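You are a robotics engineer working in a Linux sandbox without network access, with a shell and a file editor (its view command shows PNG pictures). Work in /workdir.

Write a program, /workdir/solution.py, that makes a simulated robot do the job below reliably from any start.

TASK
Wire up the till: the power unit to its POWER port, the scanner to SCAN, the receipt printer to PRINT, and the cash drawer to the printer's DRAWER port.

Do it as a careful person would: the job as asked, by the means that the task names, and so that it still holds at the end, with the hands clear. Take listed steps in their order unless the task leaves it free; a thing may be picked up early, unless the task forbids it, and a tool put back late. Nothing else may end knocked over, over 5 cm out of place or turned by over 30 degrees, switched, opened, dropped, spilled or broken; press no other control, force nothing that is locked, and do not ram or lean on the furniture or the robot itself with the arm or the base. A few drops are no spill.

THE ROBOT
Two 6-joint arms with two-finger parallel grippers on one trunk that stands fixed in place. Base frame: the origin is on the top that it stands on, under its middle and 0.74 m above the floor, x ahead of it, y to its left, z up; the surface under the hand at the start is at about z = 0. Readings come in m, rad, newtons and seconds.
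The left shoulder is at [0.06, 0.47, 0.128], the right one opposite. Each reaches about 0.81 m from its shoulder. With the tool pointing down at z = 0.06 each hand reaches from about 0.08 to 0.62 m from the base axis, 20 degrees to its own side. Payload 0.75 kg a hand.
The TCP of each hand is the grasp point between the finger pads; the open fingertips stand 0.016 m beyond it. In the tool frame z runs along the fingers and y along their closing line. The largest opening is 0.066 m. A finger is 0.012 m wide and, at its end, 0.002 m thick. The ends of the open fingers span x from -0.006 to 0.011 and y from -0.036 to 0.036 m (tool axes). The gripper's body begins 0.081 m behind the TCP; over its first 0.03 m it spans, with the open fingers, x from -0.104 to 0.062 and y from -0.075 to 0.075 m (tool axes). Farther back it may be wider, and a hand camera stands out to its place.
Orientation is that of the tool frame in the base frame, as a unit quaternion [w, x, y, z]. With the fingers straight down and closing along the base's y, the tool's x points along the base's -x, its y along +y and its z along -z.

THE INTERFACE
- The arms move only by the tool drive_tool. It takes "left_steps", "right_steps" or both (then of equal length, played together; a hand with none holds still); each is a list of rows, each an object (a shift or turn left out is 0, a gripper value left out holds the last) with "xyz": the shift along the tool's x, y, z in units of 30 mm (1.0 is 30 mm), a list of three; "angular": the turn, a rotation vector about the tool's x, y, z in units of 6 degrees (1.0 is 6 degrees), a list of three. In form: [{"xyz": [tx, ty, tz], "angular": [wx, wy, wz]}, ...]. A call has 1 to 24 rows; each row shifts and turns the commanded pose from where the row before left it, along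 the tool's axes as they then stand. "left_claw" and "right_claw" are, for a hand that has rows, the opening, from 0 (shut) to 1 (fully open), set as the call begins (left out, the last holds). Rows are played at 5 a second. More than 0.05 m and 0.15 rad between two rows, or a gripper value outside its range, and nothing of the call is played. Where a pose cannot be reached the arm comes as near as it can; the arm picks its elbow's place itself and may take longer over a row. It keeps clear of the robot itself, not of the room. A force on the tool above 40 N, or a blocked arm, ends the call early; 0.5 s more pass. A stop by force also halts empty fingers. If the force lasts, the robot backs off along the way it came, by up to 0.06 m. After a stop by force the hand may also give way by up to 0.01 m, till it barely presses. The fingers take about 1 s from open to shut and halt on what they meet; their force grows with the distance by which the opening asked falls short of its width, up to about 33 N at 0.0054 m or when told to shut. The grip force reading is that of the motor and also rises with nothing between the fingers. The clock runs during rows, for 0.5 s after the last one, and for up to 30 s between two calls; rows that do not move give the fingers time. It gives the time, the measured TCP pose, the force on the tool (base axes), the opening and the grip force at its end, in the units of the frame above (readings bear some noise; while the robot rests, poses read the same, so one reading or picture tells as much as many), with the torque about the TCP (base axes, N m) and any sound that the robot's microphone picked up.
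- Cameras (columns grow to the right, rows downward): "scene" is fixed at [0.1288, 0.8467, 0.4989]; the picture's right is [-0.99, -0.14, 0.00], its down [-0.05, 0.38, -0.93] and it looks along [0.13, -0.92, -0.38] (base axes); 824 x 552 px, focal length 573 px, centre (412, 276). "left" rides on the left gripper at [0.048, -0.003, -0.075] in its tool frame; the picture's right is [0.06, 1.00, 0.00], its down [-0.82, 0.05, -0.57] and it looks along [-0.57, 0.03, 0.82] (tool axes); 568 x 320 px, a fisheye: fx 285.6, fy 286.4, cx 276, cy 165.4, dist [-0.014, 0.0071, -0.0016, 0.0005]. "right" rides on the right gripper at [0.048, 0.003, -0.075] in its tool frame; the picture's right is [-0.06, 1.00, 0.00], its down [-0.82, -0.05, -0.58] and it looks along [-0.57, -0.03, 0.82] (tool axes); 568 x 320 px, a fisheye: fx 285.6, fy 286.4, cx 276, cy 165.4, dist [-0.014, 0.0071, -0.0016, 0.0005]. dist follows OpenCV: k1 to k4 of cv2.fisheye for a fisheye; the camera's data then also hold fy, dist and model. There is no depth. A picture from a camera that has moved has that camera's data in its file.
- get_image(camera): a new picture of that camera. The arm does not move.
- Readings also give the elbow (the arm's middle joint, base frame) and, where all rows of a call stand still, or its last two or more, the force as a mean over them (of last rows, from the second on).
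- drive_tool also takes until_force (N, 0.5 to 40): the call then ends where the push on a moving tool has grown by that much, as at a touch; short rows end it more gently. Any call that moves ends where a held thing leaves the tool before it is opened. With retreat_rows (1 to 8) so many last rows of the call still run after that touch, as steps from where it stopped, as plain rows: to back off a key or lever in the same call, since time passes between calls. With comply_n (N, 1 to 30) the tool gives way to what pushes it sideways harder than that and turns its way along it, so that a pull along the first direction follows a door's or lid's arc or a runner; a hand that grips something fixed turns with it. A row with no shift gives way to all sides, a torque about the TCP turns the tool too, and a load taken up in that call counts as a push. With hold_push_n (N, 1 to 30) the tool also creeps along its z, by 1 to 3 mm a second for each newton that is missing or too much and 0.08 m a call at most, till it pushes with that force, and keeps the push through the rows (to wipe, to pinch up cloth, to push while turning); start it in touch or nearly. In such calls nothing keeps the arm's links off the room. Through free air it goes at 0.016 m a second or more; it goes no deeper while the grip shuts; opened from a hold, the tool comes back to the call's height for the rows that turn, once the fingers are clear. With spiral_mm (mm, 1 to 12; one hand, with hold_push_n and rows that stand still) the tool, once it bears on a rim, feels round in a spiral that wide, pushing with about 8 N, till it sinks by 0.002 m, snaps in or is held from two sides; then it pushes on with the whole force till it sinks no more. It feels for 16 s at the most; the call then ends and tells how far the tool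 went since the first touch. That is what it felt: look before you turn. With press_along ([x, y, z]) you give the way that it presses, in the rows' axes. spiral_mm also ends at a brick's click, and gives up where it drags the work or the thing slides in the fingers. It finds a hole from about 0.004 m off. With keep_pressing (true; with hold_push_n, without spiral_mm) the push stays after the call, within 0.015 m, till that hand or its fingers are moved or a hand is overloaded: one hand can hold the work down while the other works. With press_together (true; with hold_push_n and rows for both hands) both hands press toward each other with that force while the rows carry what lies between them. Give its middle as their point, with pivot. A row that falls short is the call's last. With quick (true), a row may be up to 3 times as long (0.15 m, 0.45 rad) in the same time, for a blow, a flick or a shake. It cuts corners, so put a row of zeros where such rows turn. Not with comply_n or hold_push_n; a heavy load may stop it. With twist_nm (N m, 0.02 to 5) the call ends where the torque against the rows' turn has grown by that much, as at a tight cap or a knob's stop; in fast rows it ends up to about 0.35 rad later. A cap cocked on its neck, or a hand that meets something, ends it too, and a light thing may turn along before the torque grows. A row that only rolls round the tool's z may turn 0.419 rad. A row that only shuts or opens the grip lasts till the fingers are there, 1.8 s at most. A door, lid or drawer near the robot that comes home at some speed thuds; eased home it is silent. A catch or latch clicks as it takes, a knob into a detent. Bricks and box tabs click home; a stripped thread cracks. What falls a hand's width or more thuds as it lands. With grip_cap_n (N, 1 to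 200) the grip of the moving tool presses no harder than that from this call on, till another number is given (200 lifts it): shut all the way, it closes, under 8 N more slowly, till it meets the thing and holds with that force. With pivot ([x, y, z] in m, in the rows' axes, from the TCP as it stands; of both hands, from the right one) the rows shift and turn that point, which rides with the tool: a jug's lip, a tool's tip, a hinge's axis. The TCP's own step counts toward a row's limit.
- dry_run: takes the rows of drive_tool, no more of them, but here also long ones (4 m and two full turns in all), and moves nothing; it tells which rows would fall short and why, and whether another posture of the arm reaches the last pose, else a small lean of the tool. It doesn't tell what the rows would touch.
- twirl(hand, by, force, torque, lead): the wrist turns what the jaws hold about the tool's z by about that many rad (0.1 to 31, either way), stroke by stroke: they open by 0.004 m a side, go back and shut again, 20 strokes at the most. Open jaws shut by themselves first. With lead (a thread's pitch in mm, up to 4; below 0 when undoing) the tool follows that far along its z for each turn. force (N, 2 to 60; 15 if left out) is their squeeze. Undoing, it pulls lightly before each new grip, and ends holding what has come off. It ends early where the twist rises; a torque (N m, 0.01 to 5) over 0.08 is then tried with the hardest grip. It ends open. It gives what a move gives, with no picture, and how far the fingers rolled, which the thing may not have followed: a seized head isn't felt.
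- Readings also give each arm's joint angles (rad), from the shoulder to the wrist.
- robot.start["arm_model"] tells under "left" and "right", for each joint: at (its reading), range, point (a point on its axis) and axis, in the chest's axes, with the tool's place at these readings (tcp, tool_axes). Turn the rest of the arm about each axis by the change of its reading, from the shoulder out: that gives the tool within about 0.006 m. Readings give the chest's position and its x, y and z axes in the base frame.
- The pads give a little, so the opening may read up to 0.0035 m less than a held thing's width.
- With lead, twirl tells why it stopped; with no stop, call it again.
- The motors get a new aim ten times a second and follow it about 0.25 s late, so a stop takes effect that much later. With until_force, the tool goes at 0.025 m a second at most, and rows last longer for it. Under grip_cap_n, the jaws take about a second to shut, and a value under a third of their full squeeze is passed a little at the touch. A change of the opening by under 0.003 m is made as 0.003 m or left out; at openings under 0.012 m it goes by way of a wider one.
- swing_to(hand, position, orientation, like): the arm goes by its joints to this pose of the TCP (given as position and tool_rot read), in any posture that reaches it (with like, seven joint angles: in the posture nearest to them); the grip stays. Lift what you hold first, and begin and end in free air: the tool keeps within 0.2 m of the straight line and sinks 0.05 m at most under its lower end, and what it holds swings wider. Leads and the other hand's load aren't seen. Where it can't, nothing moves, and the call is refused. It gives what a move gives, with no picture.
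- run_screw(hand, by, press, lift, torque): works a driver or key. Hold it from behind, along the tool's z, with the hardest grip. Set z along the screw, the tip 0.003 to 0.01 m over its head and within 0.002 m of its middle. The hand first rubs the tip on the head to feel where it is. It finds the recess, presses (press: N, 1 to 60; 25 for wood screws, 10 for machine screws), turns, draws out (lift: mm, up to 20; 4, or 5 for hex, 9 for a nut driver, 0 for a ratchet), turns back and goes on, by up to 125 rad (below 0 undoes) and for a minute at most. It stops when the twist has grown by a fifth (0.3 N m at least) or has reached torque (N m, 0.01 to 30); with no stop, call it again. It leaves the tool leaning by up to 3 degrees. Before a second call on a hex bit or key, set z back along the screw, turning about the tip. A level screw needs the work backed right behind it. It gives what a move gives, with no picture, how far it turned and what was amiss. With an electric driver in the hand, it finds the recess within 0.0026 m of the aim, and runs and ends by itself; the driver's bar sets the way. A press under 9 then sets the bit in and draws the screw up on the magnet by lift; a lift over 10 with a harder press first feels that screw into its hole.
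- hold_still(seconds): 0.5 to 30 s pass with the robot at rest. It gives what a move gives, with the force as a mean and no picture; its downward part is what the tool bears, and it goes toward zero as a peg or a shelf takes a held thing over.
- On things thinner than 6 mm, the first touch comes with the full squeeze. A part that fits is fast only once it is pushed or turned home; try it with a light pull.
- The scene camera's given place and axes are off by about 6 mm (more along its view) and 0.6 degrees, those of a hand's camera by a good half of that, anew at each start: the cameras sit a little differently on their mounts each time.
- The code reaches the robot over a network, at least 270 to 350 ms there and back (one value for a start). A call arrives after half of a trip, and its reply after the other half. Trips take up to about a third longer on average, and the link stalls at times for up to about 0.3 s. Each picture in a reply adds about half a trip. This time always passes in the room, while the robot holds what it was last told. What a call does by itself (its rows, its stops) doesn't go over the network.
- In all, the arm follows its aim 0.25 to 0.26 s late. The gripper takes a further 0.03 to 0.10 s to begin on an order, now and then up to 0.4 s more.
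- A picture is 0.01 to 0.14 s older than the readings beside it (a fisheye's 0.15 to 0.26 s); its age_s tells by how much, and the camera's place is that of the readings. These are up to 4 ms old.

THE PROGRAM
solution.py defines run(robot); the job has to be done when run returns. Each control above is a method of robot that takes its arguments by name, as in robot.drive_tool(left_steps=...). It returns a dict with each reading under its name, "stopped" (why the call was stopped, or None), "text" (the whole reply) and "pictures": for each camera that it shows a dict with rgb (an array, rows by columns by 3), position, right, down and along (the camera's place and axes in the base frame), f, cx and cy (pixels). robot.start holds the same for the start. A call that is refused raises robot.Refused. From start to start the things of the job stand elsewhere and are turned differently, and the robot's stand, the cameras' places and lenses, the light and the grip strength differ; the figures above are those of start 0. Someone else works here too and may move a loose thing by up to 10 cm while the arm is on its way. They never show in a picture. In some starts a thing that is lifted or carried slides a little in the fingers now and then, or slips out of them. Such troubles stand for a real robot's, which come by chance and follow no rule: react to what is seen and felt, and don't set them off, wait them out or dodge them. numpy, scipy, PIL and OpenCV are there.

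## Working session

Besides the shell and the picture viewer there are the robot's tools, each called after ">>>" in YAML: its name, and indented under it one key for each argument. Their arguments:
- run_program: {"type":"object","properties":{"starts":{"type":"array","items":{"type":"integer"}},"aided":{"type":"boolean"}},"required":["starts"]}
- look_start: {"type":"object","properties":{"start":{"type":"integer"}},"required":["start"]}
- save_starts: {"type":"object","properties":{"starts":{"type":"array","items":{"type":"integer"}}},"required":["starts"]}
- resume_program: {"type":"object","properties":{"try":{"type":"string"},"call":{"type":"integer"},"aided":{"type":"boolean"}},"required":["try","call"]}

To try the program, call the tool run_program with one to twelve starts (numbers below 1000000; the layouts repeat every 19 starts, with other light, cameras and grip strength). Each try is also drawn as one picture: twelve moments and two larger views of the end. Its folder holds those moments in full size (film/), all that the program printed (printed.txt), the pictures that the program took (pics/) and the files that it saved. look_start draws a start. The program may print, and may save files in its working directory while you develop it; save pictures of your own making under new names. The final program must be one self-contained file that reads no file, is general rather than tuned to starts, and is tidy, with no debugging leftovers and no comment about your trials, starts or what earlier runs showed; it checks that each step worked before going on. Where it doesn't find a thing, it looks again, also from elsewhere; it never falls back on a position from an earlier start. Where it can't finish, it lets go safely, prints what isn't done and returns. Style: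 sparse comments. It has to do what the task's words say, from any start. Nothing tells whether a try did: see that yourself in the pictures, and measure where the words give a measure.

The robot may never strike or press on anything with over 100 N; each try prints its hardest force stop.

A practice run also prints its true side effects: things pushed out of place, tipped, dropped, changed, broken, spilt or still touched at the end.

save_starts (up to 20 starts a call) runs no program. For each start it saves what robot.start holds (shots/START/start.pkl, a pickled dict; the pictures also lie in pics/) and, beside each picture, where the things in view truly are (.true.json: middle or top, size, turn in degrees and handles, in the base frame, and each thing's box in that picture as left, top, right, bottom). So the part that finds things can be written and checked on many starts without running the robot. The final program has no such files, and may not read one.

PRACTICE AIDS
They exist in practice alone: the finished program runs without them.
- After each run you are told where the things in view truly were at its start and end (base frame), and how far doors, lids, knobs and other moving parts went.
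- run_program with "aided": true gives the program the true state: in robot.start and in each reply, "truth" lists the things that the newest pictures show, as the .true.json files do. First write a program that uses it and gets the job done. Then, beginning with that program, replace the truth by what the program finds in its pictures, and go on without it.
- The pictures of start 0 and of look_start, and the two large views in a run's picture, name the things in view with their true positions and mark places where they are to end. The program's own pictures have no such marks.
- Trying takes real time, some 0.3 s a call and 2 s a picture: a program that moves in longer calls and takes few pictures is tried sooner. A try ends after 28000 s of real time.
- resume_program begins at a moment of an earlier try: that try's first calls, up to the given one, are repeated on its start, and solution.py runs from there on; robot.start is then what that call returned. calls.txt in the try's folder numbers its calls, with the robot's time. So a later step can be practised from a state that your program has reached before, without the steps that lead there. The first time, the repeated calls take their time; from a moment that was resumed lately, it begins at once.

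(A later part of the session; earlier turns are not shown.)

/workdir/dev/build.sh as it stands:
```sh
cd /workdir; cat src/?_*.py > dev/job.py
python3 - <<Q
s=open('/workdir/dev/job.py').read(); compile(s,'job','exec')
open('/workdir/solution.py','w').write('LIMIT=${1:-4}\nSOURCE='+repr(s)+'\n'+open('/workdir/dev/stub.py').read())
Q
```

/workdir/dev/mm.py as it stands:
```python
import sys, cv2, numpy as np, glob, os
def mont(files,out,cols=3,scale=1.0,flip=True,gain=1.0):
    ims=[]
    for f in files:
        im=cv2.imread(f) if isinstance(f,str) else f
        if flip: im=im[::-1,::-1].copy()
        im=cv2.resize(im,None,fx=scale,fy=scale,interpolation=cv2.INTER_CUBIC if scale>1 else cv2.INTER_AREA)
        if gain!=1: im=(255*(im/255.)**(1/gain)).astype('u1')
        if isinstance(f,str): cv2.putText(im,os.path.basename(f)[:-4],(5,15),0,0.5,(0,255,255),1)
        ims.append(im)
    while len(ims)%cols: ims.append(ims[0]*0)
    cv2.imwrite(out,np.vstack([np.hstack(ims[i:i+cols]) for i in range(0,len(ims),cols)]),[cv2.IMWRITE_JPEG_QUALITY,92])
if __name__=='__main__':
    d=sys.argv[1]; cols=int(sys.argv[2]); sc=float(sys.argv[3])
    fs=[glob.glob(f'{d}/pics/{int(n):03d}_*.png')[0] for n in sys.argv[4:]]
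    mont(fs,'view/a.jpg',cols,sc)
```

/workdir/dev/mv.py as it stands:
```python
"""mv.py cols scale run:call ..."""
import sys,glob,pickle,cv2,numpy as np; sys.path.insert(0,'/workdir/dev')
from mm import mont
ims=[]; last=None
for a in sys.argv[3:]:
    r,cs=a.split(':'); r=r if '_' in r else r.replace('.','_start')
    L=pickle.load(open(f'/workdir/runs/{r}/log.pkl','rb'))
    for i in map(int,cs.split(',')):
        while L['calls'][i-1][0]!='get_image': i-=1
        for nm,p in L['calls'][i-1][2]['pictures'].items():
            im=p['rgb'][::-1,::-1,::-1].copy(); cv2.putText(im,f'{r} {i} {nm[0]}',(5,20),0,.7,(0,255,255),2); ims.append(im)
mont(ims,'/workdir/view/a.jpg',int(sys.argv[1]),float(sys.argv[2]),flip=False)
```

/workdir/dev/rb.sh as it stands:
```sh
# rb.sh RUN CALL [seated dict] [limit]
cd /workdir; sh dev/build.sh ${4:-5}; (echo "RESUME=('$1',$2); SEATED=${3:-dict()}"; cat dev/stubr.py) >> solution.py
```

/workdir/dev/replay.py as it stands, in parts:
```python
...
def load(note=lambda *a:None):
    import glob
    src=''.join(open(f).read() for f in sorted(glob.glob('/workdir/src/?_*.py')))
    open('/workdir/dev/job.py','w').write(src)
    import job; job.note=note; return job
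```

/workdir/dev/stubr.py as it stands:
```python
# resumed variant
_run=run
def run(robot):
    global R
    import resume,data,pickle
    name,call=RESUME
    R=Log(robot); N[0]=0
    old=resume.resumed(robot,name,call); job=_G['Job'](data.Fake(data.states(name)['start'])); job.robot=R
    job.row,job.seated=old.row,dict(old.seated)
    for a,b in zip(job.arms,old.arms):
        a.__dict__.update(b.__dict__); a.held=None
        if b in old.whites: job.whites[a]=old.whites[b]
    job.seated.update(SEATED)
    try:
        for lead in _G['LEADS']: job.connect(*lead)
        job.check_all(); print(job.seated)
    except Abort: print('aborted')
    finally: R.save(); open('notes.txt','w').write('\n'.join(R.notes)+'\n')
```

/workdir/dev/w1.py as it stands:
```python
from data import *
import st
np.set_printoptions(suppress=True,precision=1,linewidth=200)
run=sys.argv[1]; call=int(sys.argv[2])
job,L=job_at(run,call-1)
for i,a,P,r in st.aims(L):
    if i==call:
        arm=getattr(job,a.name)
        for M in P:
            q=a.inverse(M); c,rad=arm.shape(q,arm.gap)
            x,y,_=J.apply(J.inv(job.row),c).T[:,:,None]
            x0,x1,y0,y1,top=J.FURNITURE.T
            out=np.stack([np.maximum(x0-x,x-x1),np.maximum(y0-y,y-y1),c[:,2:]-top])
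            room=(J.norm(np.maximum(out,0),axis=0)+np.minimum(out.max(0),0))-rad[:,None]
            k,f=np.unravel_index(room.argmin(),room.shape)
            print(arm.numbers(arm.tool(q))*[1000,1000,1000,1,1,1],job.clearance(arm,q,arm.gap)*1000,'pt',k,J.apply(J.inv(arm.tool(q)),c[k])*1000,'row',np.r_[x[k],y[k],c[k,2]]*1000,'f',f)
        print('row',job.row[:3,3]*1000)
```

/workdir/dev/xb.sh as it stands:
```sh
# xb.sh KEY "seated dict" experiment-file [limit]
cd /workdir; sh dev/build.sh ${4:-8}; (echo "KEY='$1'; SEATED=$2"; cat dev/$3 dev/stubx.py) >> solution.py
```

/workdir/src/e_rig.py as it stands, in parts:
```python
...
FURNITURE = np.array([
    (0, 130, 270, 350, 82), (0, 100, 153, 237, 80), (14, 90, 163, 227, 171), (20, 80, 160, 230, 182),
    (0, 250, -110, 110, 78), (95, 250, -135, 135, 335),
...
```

```bash
cd /workdir/dev; sed -i 's/(20, 80, 160, 230, 182)/(25, 80, 160, 230, 182)/' ../src/e_rig.py; python3 w1.py 057_start360 168; awk -F'[][]' '$2>=108 && $2<=131' ../runs/035_start146/notes.txt | cut -c1-150; sh rb.sh 035_start146 116 "dict()" 5
```

```text
[344.6 302.1  98.9 114.5   1.6  -0.3] [  4.5  82.6 166.6] pt 35 [ 20. -57. -80.] row [ 20.5 228.8 178.6] f 3
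[334.9 283.8 101.2 107.7   3.2  -0.5] [ -1.5  84.6 174.7] pt 31 [ 20. -76. -80.] row [ 29.3 206.8 180.5] f 3
[324.2 266.1 103.5 100.9   4.9  -0.5] [  6.9  86.8 183. ] pt 31 [ 20. -76. -80.] row [ 18.1 177.6 182.2] f 3
[312.4 249.  106.   94.2   6.6  -0.5] [ 17.7  89.1 191.2] pt 66 [ 10. -76. -80.] row [  3.8 159.1 184.9] f 2
[299.5 232.6 108.6  87.6   8.3  -0.3] [ 31.2  91.6 199.2] pt 30 [-20. -76. -80.] row [ -9.8 161.3 191.1] f 2
[285.6 216.9 111.4  81.   10.   -0. ] [ 52.5  94.3 202.6] pt 30 [-20. -76. -80.] row [-23.8 134.5 193.7] f 2
row [386.2  76.3  31.6]
[117] options [(3.5, 'l', [0.138, 0.039], -81, 'POWER'), (14.5, 'r', [0.138, 0.039], -81, 'POWER')]
[121] grasp red POWER left [136.8  39.1   7.6] -80.38 0.004675 [-80.4  32.    0. ]
[124] hover [  0.8   0.2   0.2  -6.5 -17.1  -1. ] 0.85
[127] descent [-0.1  0.3  0.5] [-1.4  4.   1.9]
[128] gap 0.0139
[130] held 0.0139 [-0.1  0.4  0.2 -0.3 -5.6 -0. ] 1
[130] hold 1 0 0.0139 0
[130] TROUBLE the fingers do not hold the plug alone and squarely
```

>>> resume_program:
  try: "035_start146"
  call: 116

```text
start 146: the program ran to its end; ended at 832 s after 331 calls; force stops 0; side effects: none; picture: runs/060_start146/film.png
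truly, at the start (base frame, m): red lead middle [0.326, 0.162, 0.004]; red plug middle [0.35, 0.386, 0.008], turned -8.0 degrees; red plug middle [0.3, -0.061, 0.011], turned 171.0 degrees; yellow lead middle [0.264, -0.127, 0.004]; yellow plug middle [0.304, 0.095, 0.008], turned -15.0 degrees; yellow plug middle [0.252, -0.352, 0.008], turned -179.0 degrees; blue lead middle [0.283, 0.094, 0.003]; blue plug middle [0.257, 0.316, 0.008], turned 7.0 degrees; blue plug middle [0.313, -0.128, 0.008], turned -174.0 degrees; black lead middle [0.269, -0.159, 0.004]; black plug middle [0.245, 0.064, 0.008], turned 6.0 degrees; black plug middle [0.301, -0.38, 0.008], turned -173.0 degrees
truly, at the end (base frame, m): red lead middle [0.261, 0.263, 0.017]; red plug middle [0.367, 0.385, 0.032], turned -90.0 degrees; red plug middle [0.367, 0.145, 0.032], turned 90.0 degrees; yellow lead middle [0.25, -0.235, 0.015]; yellow plug middle [0.369, -0.168, 0.033], turned -90.0 degrees; yellow plug middle [0.369, -0.3, 0.032], turned -90.0 degrees; blue lead middle [0.26, 0.163, 0.011]; blue plug middle [0.367, 0.27, 0.032], turned -90.0 degrees; blue plug middle [0.367, 0.075, 0.033], turned -90.0 degrees; black lead middle [0.251, -0.053, 0.015]; black plug middle [0.367, 0.005, 0.032], turned -90.0 degrees; black plug middle [0.367, -0.102, 0.032], turned -90.0 degrees
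{'OUT': 'red', 'SCANNER': 'blue', 'POWER': 'red', 'SCAN': 'blue', 'PRINT': 'black', 'PRINTER': 'black', 'DRAWER': 'yellow', 'LOCK': 'yellow'}
```

```bash
cd /workdir/dev; awk -F'[][]' '$2<=75' ../runs/060_start146/notes.txt | grep -v "face\|tip\|press" | cut -c1-150; cat x7.py; awk -F'[][]' '$2>=245 && $2<=262' ../runs/033_start123/notes.txt | cut -c1-120
```

```text
[12] options [(7.9, 'l', [0.137, 0.04], -81, 'POWER'), (18.8, 'r', [0.137, 0.04], -81, 'POWER')]
[16] grasp red POWER left [136.9  39.3   7. ] -80.05 0 [-80.  32.   0.]
[19] hover [  0.7  -0.2   0.9  -4.9 -26.7  -7. ] 0.85
[22] descent [1.1 0.3 0.8] [0.5 4.9 0.3]
[23] gap 0.0139
[24] SIDE
[37] options [(32.6, 'l', [0.135, 0.04], -83, 'POWER'), (38.9, 'r', [0.135, 0.04], -83, 'POWER')]
[41] giver right 3.008 [97.3 30.   0. ]
[41] meeting right [180. 120.  90.] -82.75 0.7854
[45] hover [-2.9  0.2 -0.2  3.8  6.6  0.8] 0.7548
[48] descent [-0.   1.9  0.2] [-0.5 -5.6  1.9]
[49] gap 0.0139
[56] offered [ 2.3  0.4 -0.9 -4.4 32.3 -8.6] 40 0.9756
[59] descent [1.5 0.6 0.6] [0.9 0.2 1.8]
[60] gap 0.0161
[65] held 0.0158 [ 0.1 -0.6 -0.8  1.3 -0.6 -1. ] 31
[65] hold 31 0 0.0158 0.001015
[70] held 0.0158 [ 0.3 -0.  -0.2  1.1 -4.3 -0.8] 30
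[72] held 0.0158 [ 0.3  0.  -0.2 -1.1 -1.4 -0.3] 27
[74] held 0.0158 [ 0.2  0.  -0.1 -1.2 -4.9 -0.3] 32
def experiment(job,G):
    for lead in G['LEADS'][2:]: job.connect(*lead)
    job.check_all()
    for a in job.arms: job.park(a)
    print(job.home)
[245] options [(8.2, 'l', [0.215, 0.111], 116, 'PRINT'), (5.6, 'r', [0.215, 0.111], 116, 'PRINT')]
[251] grasp black PRINT right [214.2 109.3   7.5] 118.3 1.279 [118.3  32.    0. ]
[254] hover [ 0.6 -0.1  0.9  2.5  1.7  0.6] 0.8339
[257] descent [1.  0.1 0. ] [-2.4 -6.6  0.9]
[258] gap 0.0139
[260] held 0.0139 [   0.6   -0.1   -1.3   14.7 -175.9    1.4] 9
[260] hold 9 0 0.0139 0
[260] TROUBLE the fingers do not hold the plug alone and squarely
```

```bash
cd /workdir/dev; sh xb.sh 189 "dict(OUT='red',POWER='red',SCANNER='blue',SCAN='blue')" x7.py 8
```

```text
(no output)
```

>>> resume_program:
  try: "036_start189"
  call: 237

```text
start 189: the program ran to its end; ended at 1147 s after 377 calls; force stops 0; side effects: none; picture: runs/061_start189/film.png
truly, at the start (base frame, m): red lead middle [0.306, 0.09, 0.004]; red plug middle [0.287, 0.311, 0.008], turned -6.0 degrees; red plug middle [0.354, -0.129, 0.008], turned -176.0 degrees; yellow lead middle [0.361, -0.259, 0.003]; yellow plug middle [0.358, -0.033, 0.008], turned 1.0 degrees; yellow plug middle [0.364, -0.485, 0.008], turned -179.0 degrees; blue lead middle [0.324, 0.097, 0.003]; blue plug middle [0.347, 0.317, 0.008], turned 0.0 degrees; blue plug middle [0.31, -0.124, 0.008], turned -171.0 degrees; black lead middle [0.321, -0.13, 0.004]; black plug middle [0.346, 0.093, 0.008], turned -6.0 degrees; black plug middle [0.295, -0.353, 0.008], turned 172.0 degrees
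truly, at the end (base frame, m): red lead middle [0.267, 0.248, 0.014]; red plug middle [0.366, 0.385, 0.032], turned -90.0 degrees; red plug middle [0.367, 0.145, 0.032], turned -89.0 degrees; yellow lead middle [0.251, -0.244, 0.015]; yellow plug middle [0.369, -0.168, 0.032], turned -90.0 degrees; yellow plug middle [0.369, -0.3, 0.032], turned -90.0 degrees; blue lead middle [0.258, 0.162, 0.012]; blue plug middle [0.367, 0.27, 0.032], turned -90.0 degrees; blue plug middle [0.366, 0.075, 0.031], turned -89.0 degrees; black lead middle [0.251, -0.058, 0.016]; black plug middle [0.366, 0.006, 0.031], turned 88.0 degrees; black plug middle [0.367, -0.102, 0.032], turned 91.0 degrees; front fence middle [0.338, 0.594, 0.029], turned 0.0 degrees; lane divider middle [0.368, 0.642, 0.038], turned -90.0 degrees; fittings block middle [0.338, 0.642, 0.01], turned -90.0 degrees
[62] TROUBLE the fingers did not get down
{'SCAN', 'POWER', 'SCANNER', 'PRINTER', 'OUT', 'LOCK', 'DRAWER', 'PRINT'}
```

```bash
cd /workdir/dev; awk -F'[][]' '$2<=215' ../runs/061_start189/notes.txt | grep -v "face\|tip\|press\|held\|pulling\|learn" | cut -c1-150; sed -n 549,552p ../runs/057_start322/calls.txt; sh rb.sh 057_start322 553 "dict()" 6
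```

```text
[5] calib [385.9  76.4  31.7]
[10] options [(6.2, 'l', [0.253, 0.064], 58, 'PRINT'), (6.5, 'r', [0.253, 0.064], 58, 'PRINT'), (25.4, 'l', [0.335, -0.282], -11, 'PRINTER'), (14.4, '
[15] grasp black PRINT left [253.6  65.4   6.7] 57.25 0 [57.3 32.   0. ]
[18] hover [  0.8  -0.3   0.9  -2.2 -16.   -1.5] 0.8187
[21] descent [-0.3  0.4  0.2] [ 0.5 -7.8 -3. ]
[22] gap 0.0138
[23] SIDE
[31] options [(31.0, 'l', [0.254, 0.065], 55, 'PRINT'), (31.4, 'r', [0.254, 0.065], 55, 'PRINT'), (25.5, 'l', [0.335, -0.282], -10, 'PRINTER'), (14.5,
[35] grasp black PRINTER right [ 335.5 -279.     7.1] -10.48 0.1883 [-10.5  32.    0. ]
[38] hover [  2.5  -1.6  -0.2   4.1 -22.    0.2] 0.85
[41] descent [-0.4 -0.4 -0.8] [-0.1  0.4  2.2]
[42] gap 0.0138
[43] SIDE
[50] options [(32.2, 'l', [0.253, 0.066], 55, 'PRINT'), (31.7, 'r', [0.253, 0.066], 55, 'PRINT'), (46.8, 'l', [0.339, -0.282], -18, 'PRINTER'), (39.5,
[54] giver left 10.26 [-124.9   30.    -0. ]
[54] meeting left [210.  80.  90.] 55.08 0.7854
[58] hover [-3.3 -2.2 -0.7 -2.2 12.  -3.3] 0.7538
[61] descent [9.4 1.8 2.4] [4.5 0.2 4.5]
[62] descent [ 7.9  3.1 -2.7] [ 9.3 -1.   3.7]
[62] TROUBLE the fingers did not get down
[69] options [(15.0, 'l', [0.251, 0.073], 55, 'PRINT'), (15.7, 'r', [0.251, 0.073], 55, 'PRINT'), (47.6, 'l', [0.338, -0.282], -19, 'PRINTER'), (40.6,
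[74] grasp black PRINT left [252.1  73.6   7.1] 55.11 12.23 [43.1 32.   0. ]
[74] snag 0.03
[74] pinch 0.8 0.04 [231.6  39.6   2. ] 70.11 [70.1 10.   0. ]
[76] pull [226.3  30.8   7.5] 58.84
[79] descent [ 0.  -0.7  1.2] [ 1.6 -3.5  6.9]
[80] descent [ 0.  -0.7  1.2] [ 0.1 -4.7  9.2]
[81] gap 0.0021
[92] options [(8.7, 'l', [0.226, 0.029], 48, 'PRINT'), (8.9, 'r', [0.226, 0.029], 48, 'PRINT'), (39.9, 'l', [0.339, -0.282], -17, 'PRINTER'), (33.0, '
[97] grasp black PRINT left [227.6  30.6   7.3] 47.06 0.1274 [47.1 32.   0. ]
[100] hover [  0.9  -0.3   0.5  -1.  -16.3   3.4] 0.8339
[103] descent [-1.5 -0.4  0.7] [ 1.4 -8.  -0.7]
[104] gap 0.0138
[105] SIDE
[113] options [(31.2, 'l', [0.227, 0.03], 47, 'PRINT'), (34.0, 'r', [0.227, 0.03], 47, 'PRINT'), (40.2, 'l', [0.339, -0.282], -18, 'PRINTER'), (32.3, 
[118] giver left 3.079 [-133.9   30.     0. ]
[122] meeting left [270.   0.  90.] 46.1 -0.7854
[126] hover [-3.4 -1.4  0.5 -1.   6.3  1.4] 0.7855
[129] descent [-0.3 -0.1 -1.1] [ 0.4 -0.3  1.7]
[130] gap 0.0138
[137] offered [ 1.7  2.3  0.  10.3  6.2  1.3] 30 0.8571
[140] descent [0.3 0.2 0.1] [-2.2 -3.2  1.1]
[141] gap 0.0159
[146] hold 32 0 0.0159 0.00194
[167] port PRINT
[167] home False [-1.1 -0.9 -0.  -0.5 -2.8 40.4] 0.6418
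[169] options [(19.2, 'l', [0.339, -0.282], -17, 'PRINTER'), (8.2, 'r', [0.339, -0.282], -17, 'PRINTER')]
[173] grasp black PRINTER right [ 338.7 -279.2    7.4] -16.25 0 [-16.2  32.    0. ]
[176] hover [  2.2  -1.7   0.5   0.8 -48.1  -4.7] 0.85
[179] descent [-0.1 -1.4 -0.9] [-1.3 -1.1  2.2]
[180] gap 0.0138
[181] SIDE
[186] options [(39.4, 'l', [0.337, -0.289], -45, 'PRINTER'), (31.6, 'r', [0.337, -0.289], -45, 'PRINTER')]
[190] aside [277.4  42.9   7.5] -45.12
[193] hover [  2.5  -0.6  -0.9  -2.  -21.9  -1.1] 0.8667
[196] descent [0.2 0.1 0.4] [0.6 0.8 1.5]
[197] gap 0.0159
[208] options [(13.7, 'l', [0.258, 0.034], -29, 'PRINTER'), (5.6, 'r', [0.258, 0.034], -29, 'PRINTER')]
[212] grasp black PRINTER right [258.9  35.8   7.7] -29.45 0.5153 [-29.5  32.    0. ]
[215] hover [  2.2   0.2   0.1  -0.6 -20.5  -2.8] 1
549 1024.3 s get_image
550 1027.2 s drive_tool
551 1027.5 s get_image
552 1029.7 s drive_tool
```

>>> resume_program:
  try: "057_start322"
  call: 553

```text
start 322: the program ran to its end; ended at 1289 s after 122 calls; force stops 0; side effects: none; picture: runs/062_start322/film.png
truly, at the start (base frame, m): red lead middle [0.307, 0.089, 0.004]; red plug middle [0.287, 0.311, 0.008], turned -6.0 degrees; red plug middle [0.354, -0.129, 0.008], turned -176.0 degrees; yellow lead middle [0.361, -0.259, 0.003]; yellow plug middle [0.358, -0.033, 0.008], turned 1.0 degrees; yellow plug middle [0.364, -0.485, 0.008], turned -179.0 degrees; blue lead middle [0.324, 0.097, 0.003]; blue plug middle [0.347, 0.317, 0.008], turned 0.0 degrees; blue plug middle [0.31, -0.124, 0.008], turned -171.0 degrees; black lead middle [0.321, -0.13, 0.004]; black plug middle [0.346, 0.093, 0.008], turned -6.0 degrees; black plug middle [0.294, -0.353,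 0.008], turned 172.0 degrees
truly, at the end (base frame, m): red lead middle [0.27, 0.248, 0.015]; red plug middle [0.367, 0.385, 0.032], turned -90.0 degrees; red plug middle [0.367, 0.144, 0.032], turned -89.0 degrees; yellow lead middle [0.251, -0.243, 0.015]; yellow plug middle [0.369, -0.168, 0.032], turned -90.0 degrees; yellow plug middle [0.369, -0.3, 0.032], turned -90.0 degrees; blue lead middle [0.257, 0.16, 0.014]; blue plug middle [0.367, 0.27, 0.032], turned -90.0 degrees; blue plug middle [0.367, 0.075, 0.032], turned -90.0 degrees; black lead middle [0.265, -0.072, 0.022]; black plug middle [0.367, -0.102, 0.032], turned -90.0 degrees; black plug middle [0.367, 0.005, 0.032], turned -90.0 degrees
{'OUT': 'red', 'SCANNER': 'blue', 'POWER': 'red', 'SCAN': 'blue', 'PRINT': 'black', 'PRINTER': 'black', 'DRAWER': 'yellow', 'LOCK': 'yellow'}
```

```bash
cd /workdir/dev; grep -v "face\|tip\|press\|held\|pulling\|learn\|port\|home" ../runs/062_start322/notes.txt | cut -c1-130; python3 - <<'Q'
import pickle,numpy as np
np.set_printoptions(suppress=True,precision=3,linewidth=200)
L=pickle.load(open('/workdir/runs/061_start189/log.pkl','rb'))
for i in range(55,65):
    n,k,r=L['calls'][i]
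    if n=='drive_tool': print(i+1,np.array(r['left_position']),np.array(r['left_ft_force']),np.array(r['left_joint angles']),r['text'].split('\n')[-1][:100])
Q
python3 mv.py 3 0.9 061.189:54,58,74
```

```text
[36] options [(15.9, 'l', [0.192, -0.013], 51, 'PRINTER'), (8.5, 'r', [0.192, -0.013], 51, 'PRINTER')]
[40] grasp black PRINTER right [191.6 -11.4   7.5] 49.34 3.462 [49.3 32.   0. ]
[43] hover [ 1.6 -1.3  0.  13.7 -6.7 -0.4] 0.7716
[46] descent [-0.4 -0.   0. ] [-1.7 -3.7  1.1]
[47] gap 0.0139
[48] SIDE
[55] options [(35.8, 'l', [0.196, -0.009], 44, 'PRINTER'), (31.7, 'r', [0.196, -0.009], 44, 'PRINTER')]
[59] giver left 3.615 [-135.9   30.     0. ]
[59] meeting left [210. -40.  90.] 44.09 -0.7854
[63] hover [-2.   0.2  0.1  4.2 21.7  9.8] 0.4214
[66] descent [0.4 0.2 0.3] [-1.2  3.4  2. ]
[67] gap 0.0139
[74] offered [  1.9   1.8  -1.5  -0.6  15.1 -29. ] 29 0.7838
[77] descent [0.1 0.1 0.7] [-1.8 -3.5  0.4]
[78] gap 0.0162
[83] hold 31 0 0.016 0.001849
56 [0.229 0.419 0.236] [ 0.1 -0.4 -1.2] [ 0.297 -0.602  0.     2.084 -0.005  1.67  -0.117] chest axes: [[1.0, 0.0, 0.0], [0.0, 1.0, 0.0], [0.0, 0.0, 1.0]]
57 [0.268 0.102 0.055] [-3.3  3.   0.8] [ 0.829  0.302  0.     1.861  0.613  0.977 -1.765] chest axes: [[1.0, 0.0, 0.0], [0.0, 1.0, 0.0], [0.0, 0.0, 1.0]]
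59 [0.265 0.085 0.043] [-3.3  4.1  0. ] [ 0.86   0.349  0.     1.834  0.637  0.937 -1.772] chest axes: [[1.0, 0.0, 0.0], [0.0, 1.0, 0.0], [0.0, 0.0, 1.0]]
60 [0.267 0.079 0.034] [ 2.3 -0.6  2.5] [ 0.867  0.37   0.     1.84   0.66   0.892 -1.792] chest axes: [[1.0, 0.0, 0.0], [0.0, 1.0, 0.0], [0.0, 0.0, 1.0]]
61 [0.268 0.076 0.026] [4.5 0.2 4.5] [ 0.871  0.384  0.     1.852  0.682  0.852 -1.803] chest axes: [[1.0, 0.0, 0.0], [0.0, 1.0, 0.0], [0.0, 0.0, 1.0]]
62 [0.267 0.077 0.021] [ 9.3 -1.   3.7] [ 0.874  0.384  0.     1.871  0.689  0.826 -1.805] chest axes: [[1.0, 0.0, 0.0], [0.0, 1.0, 0.0], [0.0, 0.0, 1.0]]
63 [0.267 0.077 0.021] [ 9.4 -0.6  2.6] [ 0.874  0.384  0.     1.873  0.689  0.824 -1.805] chest axes: [[1.0, 0.0, 0.0], [0.0, 1.0, 0.0], [0.0, 0.0, 1.0]]
64 [0.273 0.101 0.045] [ 1.8 -1.2 -2.8] [ 0.824  0.316  0.     1.88   0.634  0.927 -1.773] chest axes: [[1.0, 0.0, 0.0], [0.0, 1.0, 0.0], [0.0, 0.0, 1.0]]
65 [0.23  0.419 0.237] [ 3.2 -1.3  0.8] [ 0.297 -0.599  0.     2.077 -0.003  1.67  -0.129] chest axes: [[1.0, 0.0, 0.0], [0.0, 1.0, 0.0], [0.0, 0.0, 1.0]]
```

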